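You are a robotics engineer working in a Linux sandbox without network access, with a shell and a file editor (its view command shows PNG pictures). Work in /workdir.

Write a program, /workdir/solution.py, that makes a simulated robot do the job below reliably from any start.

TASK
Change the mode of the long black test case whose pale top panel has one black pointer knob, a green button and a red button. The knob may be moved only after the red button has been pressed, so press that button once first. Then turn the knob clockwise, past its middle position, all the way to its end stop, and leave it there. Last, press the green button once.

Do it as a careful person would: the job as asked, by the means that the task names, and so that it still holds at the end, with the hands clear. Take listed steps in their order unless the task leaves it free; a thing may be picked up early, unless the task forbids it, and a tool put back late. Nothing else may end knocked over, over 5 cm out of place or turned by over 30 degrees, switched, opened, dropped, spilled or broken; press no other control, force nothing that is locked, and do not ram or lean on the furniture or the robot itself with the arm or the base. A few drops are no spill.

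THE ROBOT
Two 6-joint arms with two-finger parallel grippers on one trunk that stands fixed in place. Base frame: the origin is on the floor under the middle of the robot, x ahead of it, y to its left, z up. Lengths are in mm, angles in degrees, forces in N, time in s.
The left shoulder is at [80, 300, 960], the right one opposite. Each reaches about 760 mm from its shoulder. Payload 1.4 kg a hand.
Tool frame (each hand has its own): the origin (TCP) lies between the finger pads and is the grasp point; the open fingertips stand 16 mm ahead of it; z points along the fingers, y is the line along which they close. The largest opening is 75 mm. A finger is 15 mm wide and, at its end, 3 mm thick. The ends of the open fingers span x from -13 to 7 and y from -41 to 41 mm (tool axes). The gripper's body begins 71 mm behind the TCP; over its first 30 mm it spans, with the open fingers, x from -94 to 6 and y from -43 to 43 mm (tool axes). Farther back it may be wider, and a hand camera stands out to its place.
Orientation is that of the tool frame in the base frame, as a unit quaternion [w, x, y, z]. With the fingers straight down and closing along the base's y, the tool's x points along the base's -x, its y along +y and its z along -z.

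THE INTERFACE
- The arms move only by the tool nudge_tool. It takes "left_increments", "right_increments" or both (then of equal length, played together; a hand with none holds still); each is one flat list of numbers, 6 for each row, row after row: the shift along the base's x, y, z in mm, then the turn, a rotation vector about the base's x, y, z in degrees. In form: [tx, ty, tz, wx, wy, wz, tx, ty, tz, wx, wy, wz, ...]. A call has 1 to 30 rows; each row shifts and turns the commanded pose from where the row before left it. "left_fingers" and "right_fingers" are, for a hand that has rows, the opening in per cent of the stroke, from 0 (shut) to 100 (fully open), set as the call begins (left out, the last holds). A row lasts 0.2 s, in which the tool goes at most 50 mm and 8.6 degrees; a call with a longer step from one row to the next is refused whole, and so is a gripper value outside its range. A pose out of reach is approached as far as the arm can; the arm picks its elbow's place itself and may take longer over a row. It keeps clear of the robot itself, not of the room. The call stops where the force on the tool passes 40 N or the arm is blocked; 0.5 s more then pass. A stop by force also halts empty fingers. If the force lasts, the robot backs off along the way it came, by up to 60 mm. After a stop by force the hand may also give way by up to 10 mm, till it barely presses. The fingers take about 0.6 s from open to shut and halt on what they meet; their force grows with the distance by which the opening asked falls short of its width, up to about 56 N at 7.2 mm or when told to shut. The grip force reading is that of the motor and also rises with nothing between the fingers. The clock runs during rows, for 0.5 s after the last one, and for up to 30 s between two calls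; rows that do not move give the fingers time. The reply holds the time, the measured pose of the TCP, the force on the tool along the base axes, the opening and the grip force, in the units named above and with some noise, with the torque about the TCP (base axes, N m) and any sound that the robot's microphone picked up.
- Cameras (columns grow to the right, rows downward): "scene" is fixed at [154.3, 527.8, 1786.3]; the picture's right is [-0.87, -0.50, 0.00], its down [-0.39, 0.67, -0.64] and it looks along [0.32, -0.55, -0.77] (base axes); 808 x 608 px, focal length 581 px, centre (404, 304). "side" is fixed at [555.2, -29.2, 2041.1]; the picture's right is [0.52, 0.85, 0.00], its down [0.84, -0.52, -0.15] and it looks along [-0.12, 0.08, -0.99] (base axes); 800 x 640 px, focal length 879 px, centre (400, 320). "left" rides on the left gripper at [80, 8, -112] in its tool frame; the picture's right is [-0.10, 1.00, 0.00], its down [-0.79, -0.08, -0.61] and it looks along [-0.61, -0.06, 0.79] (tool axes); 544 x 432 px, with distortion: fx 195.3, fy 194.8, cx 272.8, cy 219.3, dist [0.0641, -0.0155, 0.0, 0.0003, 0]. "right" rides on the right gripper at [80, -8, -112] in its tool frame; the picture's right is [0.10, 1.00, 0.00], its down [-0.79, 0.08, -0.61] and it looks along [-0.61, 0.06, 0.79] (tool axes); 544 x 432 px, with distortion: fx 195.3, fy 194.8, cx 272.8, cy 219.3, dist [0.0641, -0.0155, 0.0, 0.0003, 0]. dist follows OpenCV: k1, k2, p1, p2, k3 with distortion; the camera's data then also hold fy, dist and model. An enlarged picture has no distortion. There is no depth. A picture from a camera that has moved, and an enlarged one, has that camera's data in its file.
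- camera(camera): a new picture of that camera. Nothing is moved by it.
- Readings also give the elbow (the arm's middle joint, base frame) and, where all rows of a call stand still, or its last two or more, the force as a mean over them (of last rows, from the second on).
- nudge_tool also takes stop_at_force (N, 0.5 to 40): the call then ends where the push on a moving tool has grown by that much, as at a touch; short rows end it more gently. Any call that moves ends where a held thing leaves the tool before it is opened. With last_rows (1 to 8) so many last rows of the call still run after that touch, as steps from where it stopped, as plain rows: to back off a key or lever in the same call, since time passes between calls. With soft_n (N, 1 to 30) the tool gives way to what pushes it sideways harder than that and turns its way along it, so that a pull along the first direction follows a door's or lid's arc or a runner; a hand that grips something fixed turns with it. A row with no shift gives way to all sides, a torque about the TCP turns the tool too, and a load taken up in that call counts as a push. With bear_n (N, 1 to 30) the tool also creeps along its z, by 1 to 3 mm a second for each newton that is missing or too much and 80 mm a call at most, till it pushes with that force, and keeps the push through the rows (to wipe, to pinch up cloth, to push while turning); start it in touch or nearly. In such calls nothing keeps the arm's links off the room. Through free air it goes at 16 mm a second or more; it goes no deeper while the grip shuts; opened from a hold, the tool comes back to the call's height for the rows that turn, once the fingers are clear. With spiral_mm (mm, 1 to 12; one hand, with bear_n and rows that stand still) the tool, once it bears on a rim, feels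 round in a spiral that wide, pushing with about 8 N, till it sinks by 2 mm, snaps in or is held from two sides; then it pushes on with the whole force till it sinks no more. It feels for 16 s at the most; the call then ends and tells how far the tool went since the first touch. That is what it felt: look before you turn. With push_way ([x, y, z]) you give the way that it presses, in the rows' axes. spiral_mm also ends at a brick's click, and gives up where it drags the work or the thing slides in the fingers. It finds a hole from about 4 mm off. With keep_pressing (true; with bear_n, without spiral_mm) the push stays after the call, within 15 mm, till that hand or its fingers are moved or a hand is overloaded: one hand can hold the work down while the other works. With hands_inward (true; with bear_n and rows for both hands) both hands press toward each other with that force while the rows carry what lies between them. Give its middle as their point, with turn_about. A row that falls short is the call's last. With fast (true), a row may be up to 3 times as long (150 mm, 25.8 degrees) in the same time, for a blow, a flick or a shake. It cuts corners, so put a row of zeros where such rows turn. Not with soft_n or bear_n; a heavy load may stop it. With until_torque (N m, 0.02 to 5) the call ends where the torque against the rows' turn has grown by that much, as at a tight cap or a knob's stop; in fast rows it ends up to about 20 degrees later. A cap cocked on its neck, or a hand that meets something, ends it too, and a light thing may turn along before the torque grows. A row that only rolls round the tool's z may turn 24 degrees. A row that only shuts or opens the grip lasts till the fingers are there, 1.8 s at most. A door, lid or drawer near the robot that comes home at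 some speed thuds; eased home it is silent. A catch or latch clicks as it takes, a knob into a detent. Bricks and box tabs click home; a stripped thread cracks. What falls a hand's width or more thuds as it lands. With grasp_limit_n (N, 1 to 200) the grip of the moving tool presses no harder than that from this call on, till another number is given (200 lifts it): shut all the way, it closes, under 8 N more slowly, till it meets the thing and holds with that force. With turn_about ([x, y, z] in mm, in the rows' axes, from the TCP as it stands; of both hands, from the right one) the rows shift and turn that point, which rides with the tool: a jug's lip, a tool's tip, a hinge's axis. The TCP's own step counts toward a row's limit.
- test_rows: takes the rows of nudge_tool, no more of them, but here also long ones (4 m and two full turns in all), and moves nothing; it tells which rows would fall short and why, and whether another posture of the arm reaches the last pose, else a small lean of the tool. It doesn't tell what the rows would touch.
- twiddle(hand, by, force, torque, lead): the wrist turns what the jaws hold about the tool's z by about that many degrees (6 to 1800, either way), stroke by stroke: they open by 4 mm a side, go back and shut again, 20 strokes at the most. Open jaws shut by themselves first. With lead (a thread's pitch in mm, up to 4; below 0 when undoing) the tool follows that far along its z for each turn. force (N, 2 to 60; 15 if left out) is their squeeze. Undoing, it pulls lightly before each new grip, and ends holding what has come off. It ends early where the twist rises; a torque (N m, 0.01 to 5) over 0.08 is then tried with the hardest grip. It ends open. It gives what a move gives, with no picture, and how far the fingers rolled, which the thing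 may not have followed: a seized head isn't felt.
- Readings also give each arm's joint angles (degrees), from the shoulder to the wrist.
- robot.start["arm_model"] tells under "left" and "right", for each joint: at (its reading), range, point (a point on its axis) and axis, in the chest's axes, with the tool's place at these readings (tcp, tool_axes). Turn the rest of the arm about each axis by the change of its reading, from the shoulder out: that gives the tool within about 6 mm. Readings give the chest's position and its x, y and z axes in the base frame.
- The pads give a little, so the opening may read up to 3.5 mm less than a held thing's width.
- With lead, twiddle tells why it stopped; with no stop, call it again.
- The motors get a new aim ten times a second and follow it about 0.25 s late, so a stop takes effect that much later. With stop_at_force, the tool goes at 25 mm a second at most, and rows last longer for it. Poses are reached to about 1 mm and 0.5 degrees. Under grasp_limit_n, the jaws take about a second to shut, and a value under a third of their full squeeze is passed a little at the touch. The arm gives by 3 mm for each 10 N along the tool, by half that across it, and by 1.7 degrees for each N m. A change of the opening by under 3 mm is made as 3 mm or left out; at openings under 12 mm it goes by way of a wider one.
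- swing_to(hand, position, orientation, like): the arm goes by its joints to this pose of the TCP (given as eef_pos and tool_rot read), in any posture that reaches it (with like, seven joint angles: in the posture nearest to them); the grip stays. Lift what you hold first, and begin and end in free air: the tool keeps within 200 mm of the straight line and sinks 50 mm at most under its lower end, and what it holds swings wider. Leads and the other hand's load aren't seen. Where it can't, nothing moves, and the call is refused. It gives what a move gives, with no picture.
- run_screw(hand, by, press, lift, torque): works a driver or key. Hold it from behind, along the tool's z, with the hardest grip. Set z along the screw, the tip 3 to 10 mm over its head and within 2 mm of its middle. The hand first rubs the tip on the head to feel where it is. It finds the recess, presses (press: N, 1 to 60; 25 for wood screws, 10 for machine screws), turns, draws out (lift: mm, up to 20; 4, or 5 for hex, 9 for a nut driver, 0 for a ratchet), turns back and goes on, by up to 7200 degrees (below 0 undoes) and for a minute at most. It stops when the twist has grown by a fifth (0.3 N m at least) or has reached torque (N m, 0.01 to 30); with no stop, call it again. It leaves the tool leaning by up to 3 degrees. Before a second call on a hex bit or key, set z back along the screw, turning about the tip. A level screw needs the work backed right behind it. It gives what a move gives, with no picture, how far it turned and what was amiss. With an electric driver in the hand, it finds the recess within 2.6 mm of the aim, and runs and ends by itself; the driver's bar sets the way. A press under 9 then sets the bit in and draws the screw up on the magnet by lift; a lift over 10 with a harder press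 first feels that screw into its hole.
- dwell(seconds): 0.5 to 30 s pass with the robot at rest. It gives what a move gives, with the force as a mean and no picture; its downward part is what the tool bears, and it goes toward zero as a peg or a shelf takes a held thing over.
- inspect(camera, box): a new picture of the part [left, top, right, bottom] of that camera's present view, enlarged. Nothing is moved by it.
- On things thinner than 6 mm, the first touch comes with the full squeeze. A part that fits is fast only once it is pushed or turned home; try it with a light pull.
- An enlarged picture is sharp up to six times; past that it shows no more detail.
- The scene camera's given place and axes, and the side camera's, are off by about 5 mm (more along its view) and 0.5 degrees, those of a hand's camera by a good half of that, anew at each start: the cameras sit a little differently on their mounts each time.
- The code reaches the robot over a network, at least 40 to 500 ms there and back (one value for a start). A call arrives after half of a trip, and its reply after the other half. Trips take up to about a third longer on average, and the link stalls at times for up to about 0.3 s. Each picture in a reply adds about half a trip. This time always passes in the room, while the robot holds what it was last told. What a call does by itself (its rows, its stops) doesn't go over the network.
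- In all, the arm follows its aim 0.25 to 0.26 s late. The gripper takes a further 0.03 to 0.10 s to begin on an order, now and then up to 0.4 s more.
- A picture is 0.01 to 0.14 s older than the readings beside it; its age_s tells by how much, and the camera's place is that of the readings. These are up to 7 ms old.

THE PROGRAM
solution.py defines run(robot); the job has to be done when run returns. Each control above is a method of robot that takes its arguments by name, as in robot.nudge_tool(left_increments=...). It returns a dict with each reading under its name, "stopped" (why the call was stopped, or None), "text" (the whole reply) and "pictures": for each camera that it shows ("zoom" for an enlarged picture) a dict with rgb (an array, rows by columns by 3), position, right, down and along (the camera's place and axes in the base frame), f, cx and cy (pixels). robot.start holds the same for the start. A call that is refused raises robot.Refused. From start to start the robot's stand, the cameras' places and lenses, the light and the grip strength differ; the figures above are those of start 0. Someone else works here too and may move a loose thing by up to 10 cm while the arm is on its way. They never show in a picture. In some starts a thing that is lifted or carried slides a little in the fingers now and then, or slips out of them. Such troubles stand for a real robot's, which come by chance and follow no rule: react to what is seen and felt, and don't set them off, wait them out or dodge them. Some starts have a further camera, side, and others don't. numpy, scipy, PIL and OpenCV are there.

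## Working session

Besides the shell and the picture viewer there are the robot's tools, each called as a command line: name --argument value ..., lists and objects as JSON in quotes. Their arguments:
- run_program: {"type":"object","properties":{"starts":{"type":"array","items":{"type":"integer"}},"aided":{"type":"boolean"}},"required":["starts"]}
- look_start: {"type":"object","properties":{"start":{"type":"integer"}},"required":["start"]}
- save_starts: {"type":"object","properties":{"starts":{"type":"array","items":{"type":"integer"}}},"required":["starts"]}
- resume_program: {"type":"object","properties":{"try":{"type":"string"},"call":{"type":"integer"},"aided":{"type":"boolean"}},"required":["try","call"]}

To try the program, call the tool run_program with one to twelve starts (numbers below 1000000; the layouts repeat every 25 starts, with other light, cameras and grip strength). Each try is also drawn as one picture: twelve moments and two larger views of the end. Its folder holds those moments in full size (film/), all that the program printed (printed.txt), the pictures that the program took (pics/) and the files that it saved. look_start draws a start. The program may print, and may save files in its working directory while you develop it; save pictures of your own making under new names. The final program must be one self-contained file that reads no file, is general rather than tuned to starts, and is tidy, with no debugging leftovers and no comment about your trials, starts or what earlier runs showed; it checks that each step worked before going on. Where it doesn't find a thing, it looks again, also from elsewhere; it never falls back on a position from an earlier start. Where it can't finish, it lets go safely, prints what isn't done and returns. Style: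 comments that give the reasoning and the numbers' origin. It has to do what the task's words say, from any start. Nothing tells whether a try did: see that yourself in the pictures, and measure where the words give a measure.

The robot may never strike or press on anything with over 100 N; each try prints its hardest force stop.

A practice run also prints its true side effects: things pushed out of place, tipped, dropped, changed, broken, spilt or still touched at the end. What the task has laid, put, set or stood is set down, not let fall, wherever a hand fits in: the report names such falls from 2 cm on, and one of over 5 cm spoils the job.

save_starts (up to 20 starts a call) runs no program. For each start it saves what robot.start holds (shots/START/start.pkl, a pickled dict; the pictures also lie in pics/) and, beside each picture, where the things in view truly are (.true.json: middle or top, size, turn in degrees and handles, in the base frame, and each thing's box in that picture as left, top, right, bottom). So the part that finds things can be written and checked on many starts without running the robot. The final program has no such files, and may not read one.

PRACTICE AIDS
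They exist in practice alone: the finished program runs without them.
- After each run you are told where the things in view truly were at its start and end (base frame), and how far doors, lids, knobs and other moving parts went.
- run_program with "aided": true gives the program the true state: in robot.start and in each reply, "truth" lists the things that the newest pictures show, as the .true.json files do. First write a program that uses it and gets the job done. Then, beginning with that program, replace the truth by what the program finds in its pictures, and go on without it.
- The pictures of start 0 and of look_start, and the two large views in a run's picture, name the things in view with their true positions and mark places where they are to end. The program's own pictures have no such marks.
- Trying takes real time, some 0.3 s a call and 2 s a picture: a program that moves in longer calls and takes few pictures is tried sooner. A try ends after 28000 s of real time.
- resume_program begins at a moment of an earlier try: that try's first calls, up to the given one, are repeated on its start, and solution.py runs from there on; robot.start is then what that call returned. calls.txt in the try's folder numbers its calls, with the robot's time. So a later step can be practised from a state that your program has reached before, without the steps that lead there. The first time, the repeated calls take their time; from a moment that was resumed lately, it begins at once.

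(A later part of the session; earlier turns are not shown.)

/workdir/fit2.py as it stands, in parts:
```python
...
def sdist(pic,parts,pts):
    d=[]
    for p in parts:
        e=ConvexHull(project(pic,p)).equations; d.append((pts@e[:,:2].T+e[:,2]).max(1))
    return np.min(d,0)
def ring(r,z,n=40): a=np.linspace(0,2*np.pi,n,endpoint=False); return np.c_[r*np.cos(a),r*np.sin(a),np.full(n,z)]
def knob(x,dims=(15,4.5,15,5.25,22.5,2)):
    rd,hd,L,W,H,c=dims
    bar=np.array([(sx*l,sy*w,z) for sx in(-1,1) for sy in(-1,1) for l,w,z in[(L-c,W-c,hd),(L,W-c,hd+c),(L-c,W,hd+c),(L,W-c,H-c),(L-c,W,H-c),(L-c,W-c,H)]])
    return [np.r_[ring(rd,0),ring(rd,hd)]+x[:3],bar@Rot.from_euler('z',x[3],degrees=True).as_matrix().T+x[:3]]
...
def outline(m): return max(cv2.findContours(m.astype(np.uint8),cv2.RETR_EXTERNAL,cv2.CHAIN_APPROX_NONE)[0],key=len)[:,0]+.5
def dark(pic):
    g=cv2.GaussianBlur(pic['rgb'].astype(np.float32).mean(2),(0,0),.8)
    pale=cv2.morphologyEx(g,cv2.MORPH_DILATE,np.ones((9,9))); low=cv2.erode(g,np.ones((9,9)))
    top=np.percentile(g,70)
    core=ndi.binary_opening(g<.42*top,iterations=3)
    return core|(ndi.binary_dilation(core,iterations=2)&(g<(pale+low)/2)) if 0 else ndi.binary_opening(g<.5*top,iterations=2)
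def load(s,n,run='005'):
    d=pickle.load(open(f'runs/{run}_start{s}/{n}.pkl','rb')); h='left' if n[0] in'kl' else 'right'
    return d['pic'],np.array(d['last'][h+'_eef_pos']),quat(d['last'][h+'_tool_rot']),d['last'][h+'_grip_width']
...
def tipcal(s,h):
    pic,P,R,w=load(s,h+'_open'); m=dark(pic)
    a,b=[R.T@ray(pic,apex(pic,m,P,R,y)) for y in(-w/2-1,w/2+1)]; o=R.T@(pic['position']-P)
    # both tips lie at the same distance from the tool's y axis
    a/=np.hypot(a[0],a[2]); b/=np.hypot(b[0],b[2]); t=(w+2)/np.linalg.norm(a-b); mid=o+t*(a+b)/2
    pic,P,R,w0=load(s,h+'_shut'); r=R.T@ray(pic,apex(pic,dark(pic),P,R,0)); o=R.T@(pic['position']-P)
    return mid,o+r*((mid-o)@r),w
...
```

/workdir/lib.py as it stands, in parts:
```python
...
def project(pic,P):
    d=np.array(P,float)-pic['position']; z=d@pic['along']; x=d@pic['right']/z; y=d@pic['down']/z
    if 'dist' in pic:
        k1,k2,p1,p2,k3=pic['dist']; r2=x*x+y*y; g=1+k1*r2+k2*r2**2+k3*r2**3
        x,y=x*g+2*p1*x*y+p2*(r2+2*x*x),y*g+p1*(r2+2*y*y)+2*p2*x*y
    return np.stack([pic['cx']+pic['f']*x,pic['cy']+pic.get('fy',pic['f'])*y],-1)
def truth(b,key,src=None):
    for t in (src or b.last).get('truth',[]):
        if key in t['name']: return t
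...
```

```bash
cd /workdir && ls && cat lib.py && cat body.py
```

```text
body.py
chk.py
fit2.py
kdim.py
kdim2.py
kfit.py
kin.py
lib.py
m1.png
m2.png
meas.py
pics
pnp.py
reach.py
runs
shots
solution.py
start0
import numpy as np, pickle, cv2
from scipy.spatial.transform import Rotation as Rot
R0=np.diag([-1.,1,-1])
def ori(az,tilt,roll=0):
    return Rot.from_euler('z',az,degrees=True).as_matrix()@Rot.from_euler('y',-tilt,degrees=True).as_matrix()@R0@Rot.from_euler('z',roll,degrees=True).as_matrix()
class Arm:
    def __init__(s, start, hand):
        m=start['arm_model'][hand]
        s.idx=[i for i,a in enumerate(m['axis']) if np.linalg.norm(a)>.5]
        s.at=np.array(m['at'])[s.idx]; s.rng=np.array(m['range'])[s.idx]
        C=np.array(start['chest axes']).T; c=np.array(start['chest position'])
        s.ax=np.array([C@a/np.linalg.norm(a) for a in np.array(m['axis'])[s.idx]])
        s.pt=np.array([c+C@p for p in np.array(m['point'])[s.idx]])
        s.tcp=c+C@np.array(m['tcp']); s.R=Rot.from_matrix(C@np.array(m['tool_axes']).T).as_matrix()
    def fk(s,q):
        R=np.eye(3); t=np.zeros(3); A=[];P=[]
        for a,p,d in zip(s.ax,s.pt,np.radians(q-s.at)):
            A.append(R@a);P.append(R@p+t)
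            K=np.array([[0,-a[2],a[1]],[a[2],0,-a[0]],[-a[1],a[0],0]])
            r=np.eye(3)+np.sin(d)*K+(1-np.cos(d))*K@K
            t=t+R@(p-r@p); R=R@r
        return R@s.tcp+t,R@s.R,np.array(A),np.array(P)
    def ik(s,p,R,q0,n=60):
        q=np.array(q0,float)
        for i in range(n):
            P,Q,A,O=s.fk(q)
            e=np.r_[p-P,200*Rot.from_matrix(R@Q.T).as_rotvec()]
            if np.linalg.norm(e)<.05: break
            J=np.vstack([np.cross(A,P-O).T,200*A.T])
            dq=np.degrees(np.linalg.solve(J.T@J+30*np.eye(6),J.T@e))
            dq*=min(1,20/np.abs(dq).max())
            q=np.clip(q+dq,s.rng[:,0],s.rng[:,1])
        return q,np.linalg.norm(e)
def quat(q): return Rot.from_quat([q[1],q[2],q[3],q[0]]).as_matrix()
class Bot:
    def __init__(s,robot):
        s.r=robot; s.last=robot.start; s.log=[]
        s.arm={h:Arm(robot.start,h) for h in('left','right')} if 'arm_model' in robot.start else None
    def pose(s,h): return np.array(s.last[h+'_eef_pos']),quat(s.last[h+'_tool_rot'])
    def q(s,h): return np.array(s.last[h+'_joint angles'])[[0,1,3,4,5,6]]
    def nudge(s,h,rows,fingers=None,**kw):
        a={h+'_increments':[float(x) for x in np.ravel(rows)]}
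        if fingers is not None: a[h+'_fingers']=fingers
        s.last=s.r.nudge_tool(**a,**kw); s.show(h); return s.last
    def show(s,h):
        l=s.last
        print(l['time_s'],h,l[h+'_eef_pos'],'F',l[h+'_force'],'T',l[h+'_ft_torque'],'w',l[h+'_grip_width'],'q',l[h+'_joint angles'],l['stopped'],[x for x in l['text'].split('\n') if not x.startswith(('left_','right_','chest','time'))],list(l.get('pictures',{})))
    def go(s,h,p,R=None,step=35,turn=7,**kw):
        P,Q=s.pose(h); R=Q if R is None else R
        d=np.array(p)-P; w=np.degrees(Rot.from_matrix(R@Q.T).as_rotvec())
        n=int(max(1,np.ceil(np.linalg.norm(d)/step),np.ceil(np.linalg.norm(w)/turn)))
        s.nudge(h,[np.r_[d,w]/n]*n,**kw)
        P,Q=s.pose(h); print('   err',np.round(P-p,1),np.round(np.degrees(Rot.from_matrix(R@Q.T).as_rotvec()),1))
    def goq(s,h,q1,**kw):
        a=s.arm[h]; q0=s.q(h); n=int(min(30,max(2,np.ceil(np.abs(q1-q0).sum()/6))))
        ps=[a.fk(q0+(q1-q0)*t) for t in np.linspace(0,1,n+1)]
        s.nudge(h,[np.r_[b[0]-c[0],np.degrees(Rot.from_matrix(b[1]@c[1].T).as_rotvec())] for c,b in zip(ps,ps[1:])],**kw)
    def shot(s,name,cam,box=None):
        r=s.r.camera(camera=cam) if box is None else s.r.inspect(camera=cam,box=[int(b) for b in box])
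        pic=r['pictures'][cam if box is None else 'zoom']
        cv2.imwrite(name+'.png',pic['rgb'][:,:,::-1])
        pickle.dump(dict(pic=pic,read={k:v for k,v in r.items() if k!='pictures'},last={k:v for k,v in s.last.items() if k!='pictures'}),open(name+'.pkl','wb'))
        return pic
def project(pic,P):
    d=np.array(P,float)-pic['position']; z=d@pic['along']; x=d@pic['right']/z; y=d@pic['down']/z
    if 'dist' in pic:
        k1,k2,p1,p2,k3=pic['dist']; r2=x*x+y*y; g=1+k1*r2+k2*r2**2+k3*r2**3
        x,y=x*g+2*p1*x*y+p2*(r2+2*x*x),y*g+p1*(r2+2*y*y)+2*p2*x*y
    return np.stack([pic['cx']+pic['f']*x,pic['cy']+pic.get('fy',pic['f'])*y],-1)
def truth(b,key,src=None):
    for t in (src or b.last).get('truth',[]):
        if key in t['name']: return t
def az_of(h,T): return np.degrees(np.arctan2(T[1]-(300 if h=='left' else -300),T[0]-60))
class Cmd(Bot):
    def __init__(s,robot):
        super().__init__(robot); s.cmd={h:s.pose(h) for h in('left','right')}
    def to(s,h,p,R=None,step=35,turn=7,still=0,**kw):
        P,Q=s.cmd[h]; R=Q if R is None else R
        d=np.array(p)-P; w=np.degrees(Rot.from_matrix(R@Q.T).as_rotvec())
        n=int(max(1,np.ceil(np.linalg.norm(d)/step),np.ceil(np.linalg.norm(w)/turn)))
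        s.nudge(h,[np.r_[d,w]/n]*n+[[0]*6]*still,**kw); s.cmd[h]=(np.array(p,float),R)
        P,Q=s.pose(h); print('   err',np.round(P-p,1),np.round(np.degrees(Rot.from_matrix(Q@R.T).as_rotvec()),1))
def run(robot):
    b=Cmd(robot)
    red=np.array(truth(b,'stop')['handles'][0]); K=np.array(truth(b,'dial')['pivot']); green=np.array(truth(b,'start')['handles'][0])
    pickle.dump(dict(red=red,green=green,K=K),open('truth.pk','wb'))
    tip=np.array([1.5,0,16])
    for h,sg in(('right',-1),('left',1)):
        P,R=b.pose(h)
        b.to(h,[250,P[1],P[2]+10],ori(0,5))
        b.to(h,[250,P[1],1080],ori(0,25))
        b.to(h,[300,sg*260,1270],ori(-sg*20,58))
        b.shot(h+'_look',h)
        b.shot(h+'_open',h,[272-80,200-40,272+80,200+40])
        b.nudge(h,[[0]*6]*4,fingers=0)
        b.shot(h+'_shut',h,[272-45,205-36,272+45,205+36])
    h='right'
    for nm,T in(('red',red),('green',green)):
        R=ori(az_of(h,T)+10,52,-85)
        b.to(h,T-R@tip+[-110,-50,100],R); b.shot(nm+'0',h)
        b.to(h,T-R@tip+[-25,0,55],R); b.shot(nm+'1',h,[272-68,165-54,272+68,165+54])
        b.to(h,T-R@tip+[-10,5,42],R); b.shot(nm+'2',h,[272-68,165-54,272+68,165+54])
    b.to(h,[320,-260,1230])
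    h='left'
    for nm,roll,da,side in(('ka',-85,-8,1),('kb',85,8,-1)):
        R=ori(az_of(h,K)+da,52,roll)
        b.to(h,[360,240,1240],ori(-20,55,0))
        b.to(h,K-R@tip+[-130,side*20+30,110],R); b.shot(nm+'0',h)
        b.to(h,K-R@tip+[-30,side*25,65],R); b.shot(nm+'1',h,[272-68,160-54,272+68,160+54])
        b.to(h,K-R@tip+[-15,side*28,50],R); b.shot(nm+'2',h,[272-68,160-54,272+68,160+54])
        b.to(h,K-R@tip+[-130,side*20+30,110],R)
```

```bash
cd /workdir && cat fit2.py && ls runs runs/005_start0 && cat reach.py
```

```text
from lib import *
from scipy.optimize import least_squares
from scipy import ndimage as ndi
from scipy.spatial import ConvexHull
def ray(pic,uv):
    r=pic['along']+pic['right']*(uv[0]-pic['cx'])/pic['f']+pic['down']*(uv[1]-pic['cy'])/pic['f']; return r/np.linalg.norm(r)
def sdist(pic,parts,pts):
    d=[]
    for p in parts:
        e=ConvexHull(project(pic,p)).equations; d.append((pts@e[:,:2].T+e[:,2]).max(1))
    return np.min(d,0)
def ring(r,z,n=40): a=np.linspace(0,2*np.pi,n,endpoint=False); return np.c_[r*np.cos(a),r*np.sin(a),np.full(n,z)]
def knob(x,dims=(15,4.5,15,5.25,22.5,2)):
    rd,hd,L,W,H,c=dims
    bar=np.array([(sx*l,sy*w,z) for sx in(-1,1) for sy in(-1,1) for l,w,z in[(L-c,W-c,hd),(L,W-c,hd+c),(L-c,W,hd+c),(L,W-c,H-c),(L-c,W,H-c),(L-c,W-c,H)]])
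    return [np.r_[ring(rd,0),ring(rd,hd)]+x[:3],bar@Rot.from_euler('z',x[3],degrees=True).as_matrix().T+x[:3]]
def button(x,r=10.,c=1.): return [np.r_[ring(r-c,0),ring(r,-c),ring(r,-10)]+x[:3]]
def outline(m): return max(cv2.findContours(m.astype(np.uint8),cv2.RETR_EXTERNAL,cv2.CHAIN_APPROX_NONE)[0],key=len)[:,0]+.5
def dark(pic):
    g=cv2.GaussianBlur(pic['rgb'].astype(np.float32).mean(2),(0,0),.8)
    pale=cv2.morphologyEx(g,cv2.MORPH_DILATE,np.ones((9,9))); low=cv2.erode(g,np.ones((9,9)))
    top=np.percentile(g,70)
    core=ndi.binary_opening(g<.42*top,iterations=3)
    return core|(ndi.binary_dilation(core,iterations=2)&(g<(pale+low)/2)) if 0 else ndi.binary_opening(g<.5*top,iterations=2)
def load(s,n,run='005'):
    d=pickle.load(open(f'runs/{run}_start{s}/{n}.pkl','rb')); h='left' if n[0] in'kl' else 'right'
    return d['pic'],np.array(d['last'][h+'_eef_pos']),quat(d['last'][h+'_tool_rot']),d['last'][h+'_grip_width']
def apex(pic,m,P,R,y):
    c=project(pic,P+R@[7,y,16]); mm=pic['f']/147
    lab,n=ndi.label(m); q=project(pic,P+R@[7,y*1.05,0]); ys,xs=np.nonzero(m)
    k=np.argmin(np.hypot(xs-q[0],ys-q[1])); ys,xs=np.nonzero(lab==lab[ys[k],xs[k]])
    keep=np.abs(xs-c[0])<15*mm; ys,xs=ys[keep],xs[keep]
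    t=ys<ys.min()+1.2*mm
    return np.array([xs[t].mean()+.5,ys.min()])
def tipcal(s,h):
    pic,P,R,w=load(s,h+'_open'); m=dark(pic)
    a,b=[R.T@ray(pic,apex(pic,m,P,R,y)) for y in(-w/2-1,w/2+1)]; o=R.T@(pic['position']-P)
    # both tips lie at the same distance from the tool's y axis
    a/=np.hypot(a[0],a[2]); b/=np.hypot(b[0],b[2]); t=(w+2)/np.linalg.norm(a-b); mid=o+t*(a+b)/2
    pic,P,R,w0=load(s,h+'_shut'); r=R.T@ray(pic,apex(pic,dark(pic),P,R,0)); o=R.T@(pic['position']-P)
    return mid,o+r*((mid-o)@r),w
def colour(pic,c):
    f=cv2.GaussianBlur(pic['rgb'].astype(np.float32),(0,0),.8)
    return (f[...,0]-f[...,1:].max(2) if c=='red' else f[...,1]-f[...,::2].max(2))
if __name__=='__main__':
  for s in range(6):
    T=pickle.load(open(f'runs/005_start{s}/truth.pk','rb')); off={}
    for h in('left','right'):
        mid,sh,w=tipcal(s,h); off[h]=np.array([7,0,16])-sh; print(s,h,mid.round(1),sh.round(1),w)
    for n in('ka1','ka2','kb1','kb2'):
        pic,P,R,w=load(s,n); m=dark(pic); lab,k=ndi.label(m); c=project(pic,T['K']+[0,0,25])
        i=min([i for i in range(1,k+1) if (lab==i).sum()>5000],key=lambda i:np.linalg.norm(np.array(ndi.center_of_mass(lab==i))[::-1]-c))
        pts=outline(lab==i)
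        f=least_squares(lambda x:sdist(pic,knob(x),pts)+.5,[*T['K']+[0,0,12],50],loss='soft_l1')
        g=least_squares(lambda x:sdist(pic,knob(x[:4],(15,*x[4:])),pts)+.5,[*f.x,4.5,15,5.25,22.5,2],loss='soft_l1')
        print('   ',n,(f.x[:3]+R@off['left']-T['K']).round(1),f.x[3].round(1),f.fun.std().round(2),g.x[3:].round(1),g.fun.std().round(2))
    for n,c in(('red1','red'),('red1','green'),('red2','red'),('green1','green'),('green2','green')):
        pic,P,R,w=load(s,n); v=colour(pic,c); lab,k=ndi.label(v>.45*np.percentile(v,99.7)); u=project(pic,T[c]+[0,0,15])
        ok=[i for i in range(1,k+1) if (lab==i).sum()>1000]
        i=min(ok,key=lambda i:np.linalg.norm(np.array(ndi.center_of_mass(lab==i))[::-1]-u))
        pts=outline(lab==i); x=T[c]+[0,0,15.]; ce=pts.mean(0); r=ray(pic,ce); x=pic['position']+r*np.linalg.norm(x-pic['position'])
        for it in range(3):
            a,b=project(pic,[x-[0,0,3],x]); up=(b-a)/np.linalg.norm(b-a); p=pts[(pts-a)@up>0]
            f=least_squares(lambda x:sdist(pic,button(x),p)+.5,x,loss='soft_l1'); x=f.x
        print('   ',n,c,(x+R@off['right']-T[c]).round(1),f.fun.std().round(2))
runs:
002_start12
003_start0
004_start0
005_start0
005_start1
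005_start2
005_start3
005_start4
005_start5

runs/005_start0:
calls.txt
film
film.png
green0.pkl
green0.png
green1.pkl
green1.png
green2.pkl
green2.png
ka0.pkl
ka0.png
ka1.pkl
ka1.png
ka2.pkl
ka2.png
kb0.pkl
kb0.png
kb1.pkl
kb1.png
kb2.pkl
kb2.png
left_look.pkl
left_look.png
left_open.pkl
left_open.png
left_shut.pkl
left_shut.png
pics
printed.txt
red0.pkl
red0.png
red1.pkl
red1.png
red2.pkl
red2.png
right_look.pkl
right_look.png
right_open.pkl
right_open.png
right_shut.pkl
right_shut.png
solution.py
truth.pk
from lib import *
import itertools
st=pickle.load(open('shots/1/start.pkl','rb'))
A={h:Arm(st,h) for h in('left','right')}
body=[(x,y,z) for x in(-99,7) for y in(-45,45) for z in(-68,-92)]+[(x,y,-54) for x in(-94,7) for y in(-25,25)]
body+=[(88+a,b+c,-123+d) for a in(-15,15) for b in(-8,8) for c in(-11,11) for d in(-15,15)]
body=np.array(body,float)
tipc=np.array([(x,y,16) for x in(-4,7) for y in(-1.8,1.8)])
def best(h,T,az,roll,j3=45):
    for tilt in range(30,75,2):
        R=ori(az,tilt,roll); P=np.array(T,float)-R@[1.5,0,16]
        q,e=A[h].ik(P,R,[20*(1 if h=='left' else 1),50,60,30,90,np.clip(-roll if h=='left' else roll,-100,100)],25)
        if e<1 and q[2]>=j3 and min((q-A[h].rng[:,0]).min(),(A[h].rng[:,1]-q).min())>5:
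            return tilt,(body@R.T+P)[:,2].min()-1090,q
    return None
print('camera side for roll +90, az 0:',ori(0,45,90)[:,0])
for h,T,azs in [('left',(600,128,1103),range(-70,30,10)),('left',(578,118,1103),range(-50,40,10)),('right',(580,-80,1099),range(0,60,10)),('right',(580,-20,1099),range(0,60,10))]:
    print(h,T,'tilt/clearance'); print('     ',' '.join('%6d'%a for a in azs))
    for roll in (-135,-120,-105,-90,-75,-60,-30,0,30,60,75,90,105,120,135):
        r=[best(h,T,az,roll) for az in azs]
        print('%5d'%roll,' '.join('%3d/%2d'%x[:2] if x else '     .' for x in r))
```

```bash
cd /workdir && python -c "
import cv2,numpy as np
rows=[]
for s in range(4):
    r=[cv2.imread(f'runs/005_start{s}/{n}.png') for n in ('ka1','ka2','kb1','kb2')]
    rows.append(np.hstack([cv2.resize(x,(408,326)) for x in r]))
cv2.imwrite('m1.png',np.vstack(rows))
"
```

```text
(no output)
```

View /workdir/m1.png

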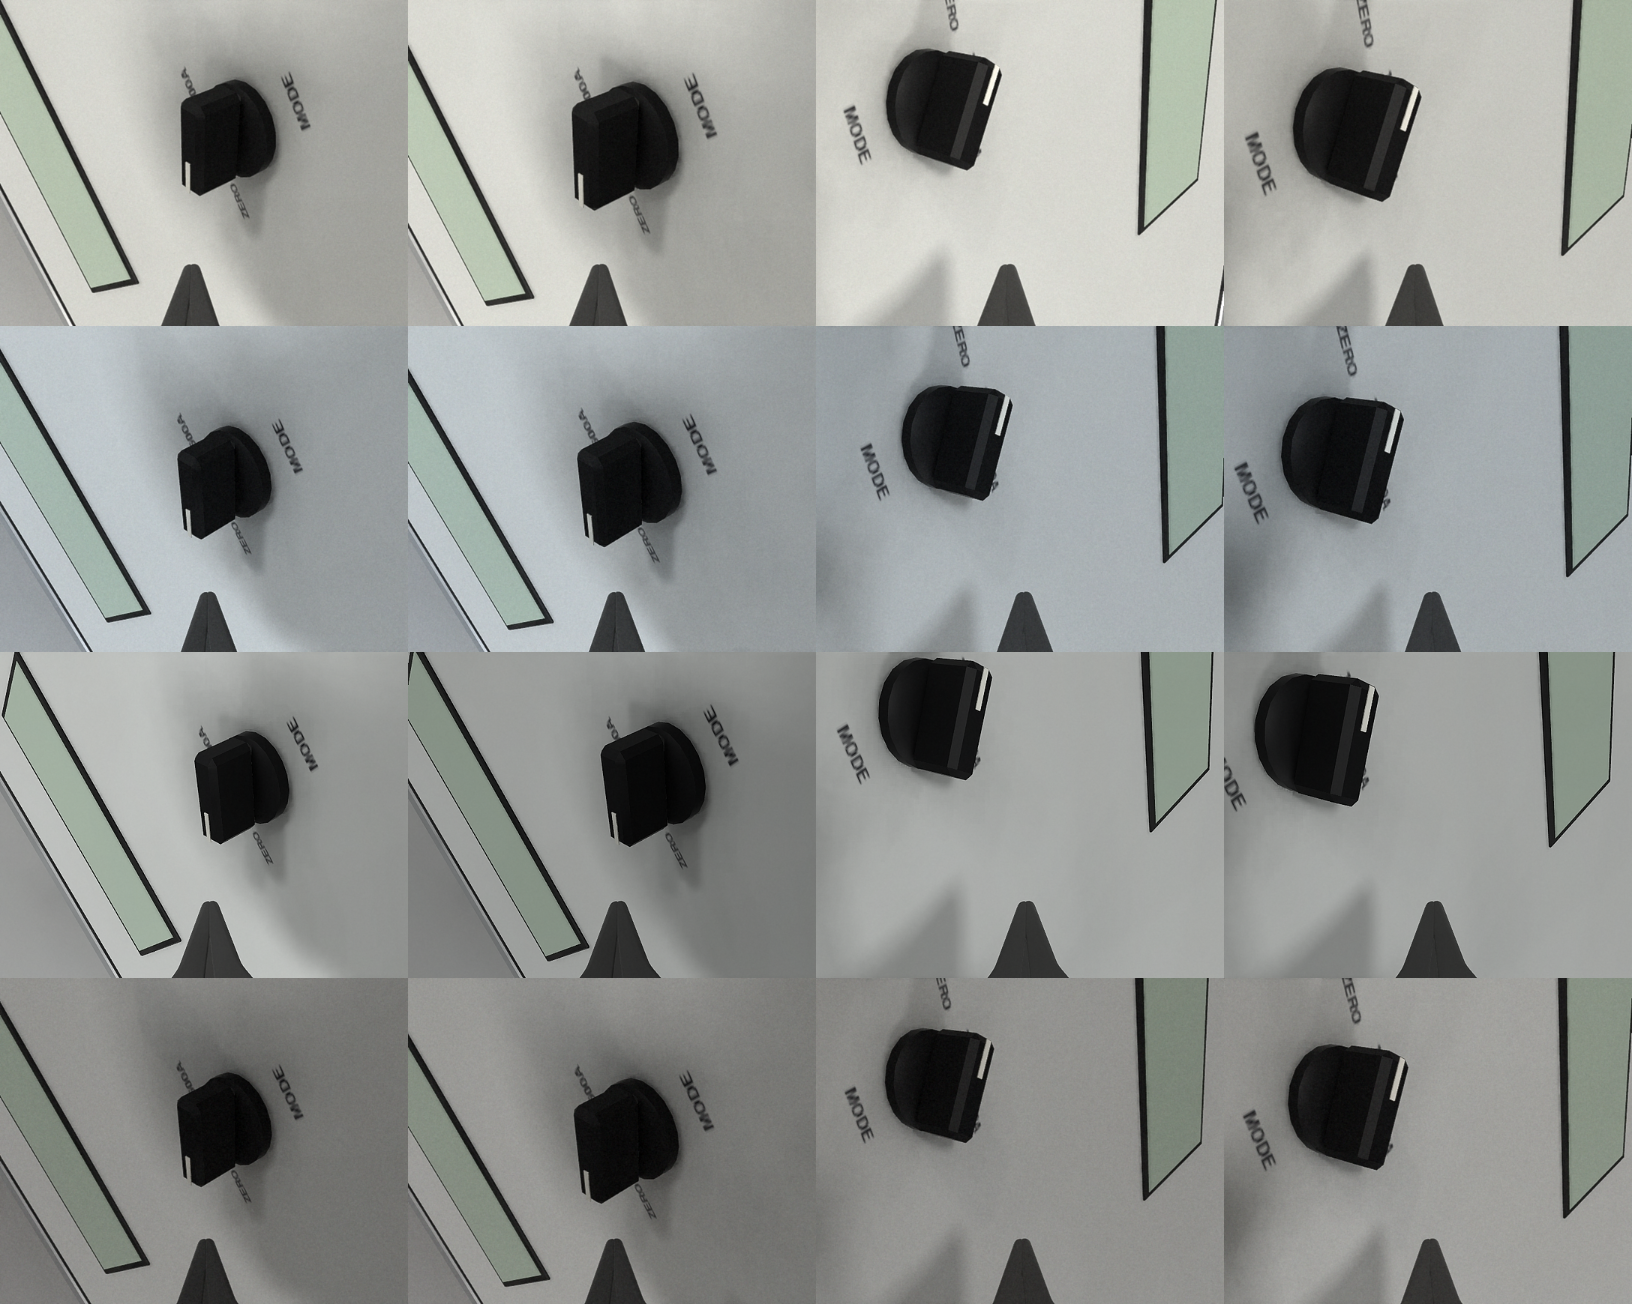

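View /workdir/start0/pics/000_scene.png

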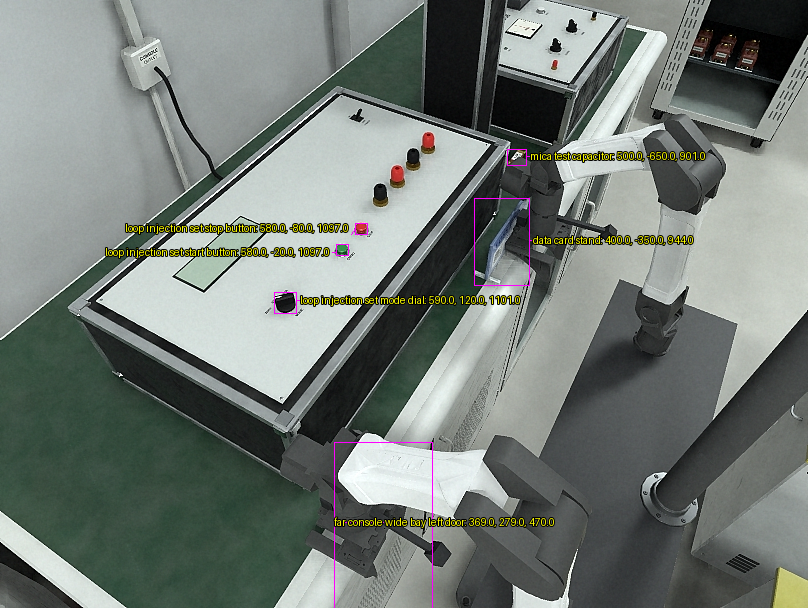

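```bash
cd /workdir && cat > ov.py <<'E'
from fit2 import *
rows=[]
for s in (0,3):
    T=pickle.load(open(f'runs/005_start{s}/truth.pk','rb')); r=[]
    for n in('ka2','kb2'):
        pic,P,R,w=load(s,n); m=dark(pic); lab,k=ndi.label(m); c=project(pic,T['K']+[0,0,25])
        i=min([i for i in range(1,k+1) if (lab==i).sum()>5000],key=lambda i:np.linalg.norm(np.array(ndi.center_of_mass(lab==i))[::-1]-c))
        pts=outline(lab==i)
        f=least_squares(lambda x:sdist(pic,knob(x),pts)+.5,[*T['K']+[0,0,12],50],loss='soft_l1')
        S=3.5; ce=pts.mean(0); o=(ce-110).astype(int); o=np.maximum(o,0)
        im=(255*(pic['rgb'][o[1]:o[1]+220,o[0]:o[0]+220,::-1]/255.)**.5).astype(np.uint8)
        im=cv2.resize(im,None,fx=S,fy=S,interpolation=cv2.INTER_CUBIC)
        for p in knob(f.x):
            u=project(pic,p); h=ConvexHull(u); cv2.polylines(im,[((u[h.vertices]-o)*S).astype(np.int32)],True,(0,0,255),1)
        for p in pts[::3]: cv2.circle(im,tuple(((p-o)*S).astype(int)),1,(0,255,0),-1)
        r.append(im)
    rows.append(np.hstack(r))
cv2.imwrite('m1.png',np.vstack(rows))
E
python ov.py
```

```text
(no output)
```

View /workdir/m1.png

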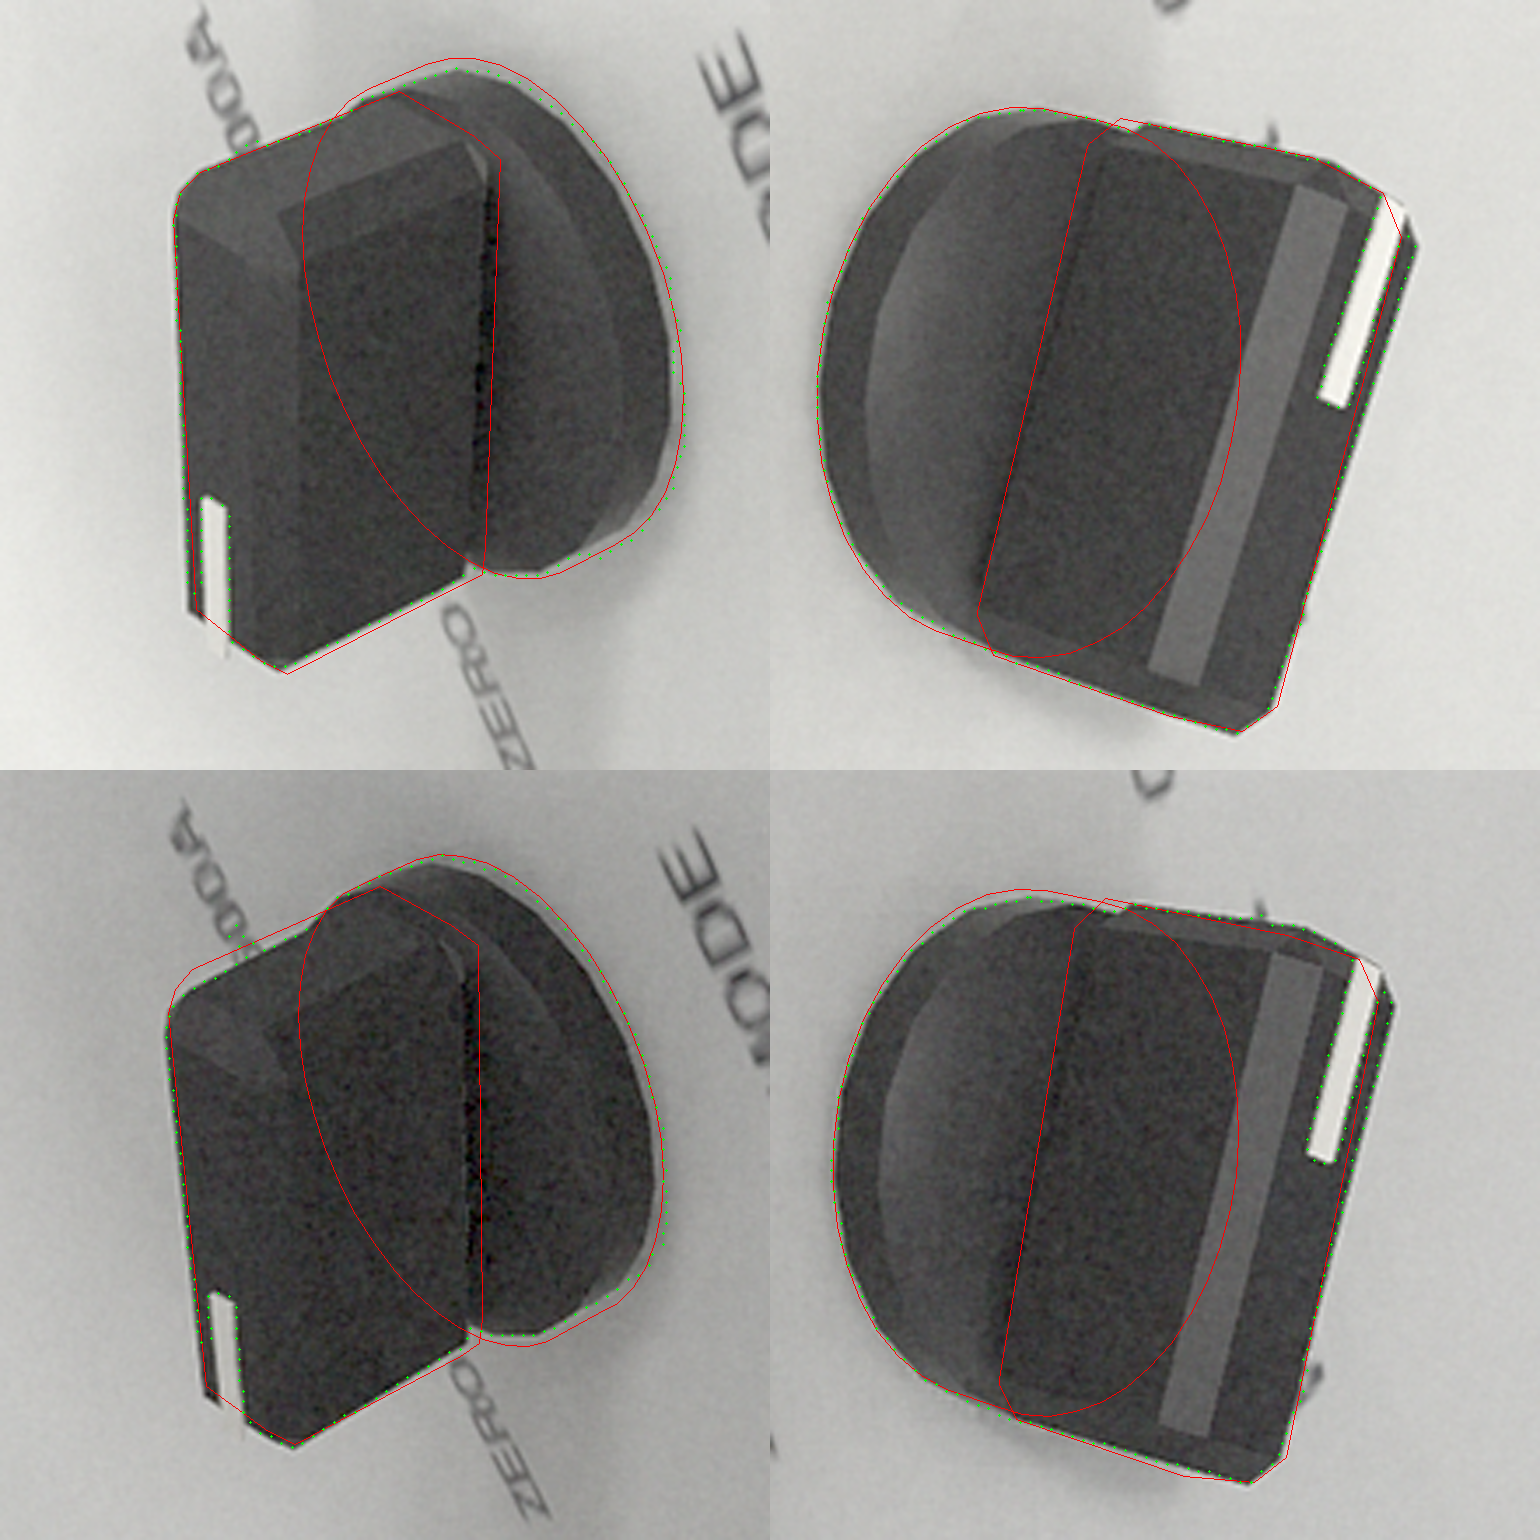

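```bash
cd /workdir && cat > fit3.py <<'E'
from fit2 import *
def disk(r): return cv2.getStructuringElement(cv2.MORPH_ELLIPSE,(2*r+1,2*r+1))
def knob(x,dims):
    rd,hd,L,W,H,c,h0=dims
    bar=np.array([(sx*l,sy*w,z) for sx in(-1,1) for sy in(-1,1) for l,w,z in[(L-c,W-c,h0),(L,W-c,h0+c),(L-c,W,h0+c),(L,W-c,H-c),(L-c,W,H-c),(L-c,W-c,H)]])
    T=Rot.from_rotvec(np.radians([x[4],x[5],0])).as_matrix() if len(x)>4 else np.eye(3)
    return [np.r_[ring(rd,0),ring(rd,hd)]@T.T+x[:3],bar@(T@Rot.from_euler('z',x[3],degrees=True).as_matrix()).T+x[:3]]
data=[]
for s in range(6):
    T=pickle.load(open(f'runs/005_start{s}/truth.pk','rb'))
    for n in('ka1','ka2','kb1','kb2'):
        pic,P,R,w=load(s,n)
        g=cv2.GaussianBlur(pic['rgb'].astype(np.float32).mean(2),(0,0),.8)
        c=project(pic,T['K']+[0,0,25])
        m=dark(pic); lab,k=ndi.label(m)
        i=min([i for i in range(1,k+1) if (lab==i).sum()>5000],key=lambda i:np.linalg.norm(np.array(ndi.center_of_mass(lab==i))[::-1]-c))
        m=lab==i
        pale=np.median(g[cv2.dilate(m.astype(np.uint8),disk(10))>cv2.dilate(m.astype(np.uint8),disk(4))]); low=np.median(g[m])
        m2=(g<(pale+low)/2)&(cv2.dilate(m.astype(np.uint8),disk(3))>0)
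        raw=m2.copy()
        m2=cv2.morphologyEx(m2.astype(np.uint8),cv2.MORPH_CLOSE,disk(7)); m2=cv2.morphologyEx(m2,cv2.MORPH_OPEN,disk(5))
        pts=outline(m2); 
        keep=raw[pts[:,1].astype(int),pts[:,0].astype(int)]&(pts[:,1]>2)
        data.append((s,n,pic,pts[keep][::3],T['K'],R))
dims=np.array([15,4.5,15,5.25,22.5,2,4.5])
X=[np.r_[d[4]+[0,0,12],50] for d in data]
for it in range(8):
    X=[least_squares(lambda x:sdist(d[2],knob(x,dims),d[3])+.5,x,loss='soft_l1').x for d,x in zip(data,X)]
    # Gauss-Newton on the shared sizes with the poses eliminated
    A=[];B=[]
    for d,x in zip(data,X):
        f=lambda v:sdist(d[2],knob(v[:4],np.r_[15,v[4:]]),d[3])+.5
        v=np.r_[x,dims[1:]]; r=f(v); J=np.array([(f(v+e*.02)-r)/.02 for e in np.eye(10)]).T
        w=1/np.sqrt(np.sqrt(1+r*r)); J*=w[:,None]; r=r*w
        Q=np.linalg.qr(J[:,:4])[0]; A.append(J[:,4:]-Q@(Q.T@J[:,4:])); B.append(r-Q@(Q.T@r))
    A=np.vstack(A);B=np.hstack(B); dims[1:]-=np.linalg.solve(A.T@A+5*np.eye(6),A.T@B); print(dims.round(2),B.std().round(2))
for d,x in zip(data,X):
    off=np.array([7,0,16])-tipcal(d[0],'left')[1]
    f=least_squares(lambda x:sdist(d[2],knob(x,dims),d[3])+.5,x,loss='soft_l1')
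    g=least_squares(lambda x:sdist(d[2],knob(x,dims),d[3])+.5,[*x,0,0],loss='soft_l1')
    print(d[0],d[1],(f.x[:3]+d[5]@off-d[4]).round(1),f.x[3].round(1),f.fun.std().round(2),'|',(g.x[:3]+d[5]@off-d[4]).round(1),g.x[3:].round(1),g.fun.std().round(2))
E
python fit3.py
```

```text
[15.    4.92 15.12  5.34 23.1   2.12  4.89] 0.81
[15.    5.06 15.17  5.37 23.31  2.17  5.01] 0.77
[15.    5.12 15.19  5.38 23.39  2.19  5.03] 0.76
[15.    5.15 15.2   5.38 23.42  2.2   5.03] 0.76
[15.    5.16 15.2   5.39 23.43  2.21  5.02] 0.76
[15.    5.17 15.21  5.39 23.43  2.21  5.02] 0.76
[15.    5.17 15.21  5.39 23.43  2.21  5.02] 0.76
[15.    5.17 15.21  5.39 23.43  2.21  5.02] 0.76
0 ka1 [ 2.1 -5.5  9.5] 47.0 1.97 | [ 2.3 -5.4  9.2] [47.6  1.3  0.2] 1.93
0 ka2 [ 1.  -2.6  8.8] 46.2 0.92 | [ 1.7 -2.5  8.5] [47.4  1.1 -1.5] 0.68
0 kb1 [ 6.1 -7.7  8.5] 47.9 0.48 | [ 6.1 -7.6  8.7] [48.5 -0.1 -1. ] 0.46
0 kb2 [ 5.2 -6.9  8. ] 47.1 0.46 | [ 5.3 -6.9  8.2] [47.9 -0.4 -1.3] 0.38
1 ka1 [ 8.2 -0.  13.1] 53.7 1.64 | [ 7.2 -0.4 13.7] [51.8 -2.6  1. ] 1.33
1 ka2 [ 7.4  2.  13.2] 53.4 1.21 | [ 6.5  1.6 13.7] [51.7 -2.4  0.6] 0.75
1 kb1 [ 0.6 -3.   5.8] 55.8 1.22 | [ 0.  -3.2  7. ] [53.6 -4.  -1.3] 0.53
1 kb2 [ 0.1 -3.4  4.9] 55.4 1.27 | [-0.6 -3.5  6.4] [53.3 -4.  -1.6] 0.44
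2 ka1 [ 8.2 -1.9 -0.8] 53.7 2.3 | [ 6.6 -1.8 -0.9] [51.5 -0.3  5.8] 1.85
2 ka2 [8.6 0.1 0.4] 53.3 2.11 | [7.3 0.2 0.3] [51.5 -0.2  5. ] 1.71
2 kb1 [ 3.1  1.3 -2.1] 54.0 0.76 | [ 2.9  1.1 -2.1] [52.9 -1.1  0.7] 0.57
2 kb2 [ 2.7  0.7 -2.3] 54.1 0.83 | [ 2.4  0.6 -2.1] [52.9 -1.2  0.7] 0.51
3 ka1 [ 3.6 -4.5 12.3] 51.2 1.97 | [ 2.7 -4.8 13. ] [49.3 -2.5  0.1] 1.82
3 ka2 [ 3.  -0.7 12.5] 50.6 1.43 | [ 2.3 -1.  13.1] [48.8 -2.6 -0.1] 1.15
3 kb1 [ 3.8 -5.4  4.4] 52.1 0.98 | [ 3.3 -5.6  5.2] [50.4 -3.  -0.4] 0.47
3 kb2 [ 3.5 -4.8  4.1] 52.0 1.04 | [ 2.9 -4.9  5. ] [50.3 -3.  -0.8] 0.55
4 ka1 [ 5.8 -2.6  4.8] 49.3 2.03 | [ 5.6 -2.5  4.6] [49.   0.5  1.7] 1.94
4 ka2 [ 4.5 -1.3  5.1] 48.8 0.61 | [ 4.4 -1.2  5. ] [48.6  0.4  0.8] 0.57
4 kb1 [ 5.3 -4.1  3.6] 49.9 0.6 | [ 5.3 -4.1  3.3] [49.2  0.2  1.1] 0.58
4 kb2 [ 4.8 -3.8  3. ] 49.6 0.4 | [ 4.8 -3.9  3.1] [49.5 -0.3 -0.3] 0.4
5 ka1 [ 3.4 -5.   4.4] 45.3 2.11 | [ 4.1 -4.6  4. ] [46.8  3.4 -0.8] 1.91
5 ka2 [ 1.5 -2.2  4.2] 42.8 1.62 | [ 3.  -1.9  3.5] [46.3  3.  -2.3] 0.49
5 kb1 [ 5.7 -7.2 11.6] 43.7 1.15 | [ 6.3 -7.  11.1] [47.6  2.9 -1.3] 0.43
5 kb2 [ 4.9 -6.7 11.5] 43.4 1.34 | [ 5.6 -6.5 11. ] [47.5  2.7 -1.5] 0.48
```

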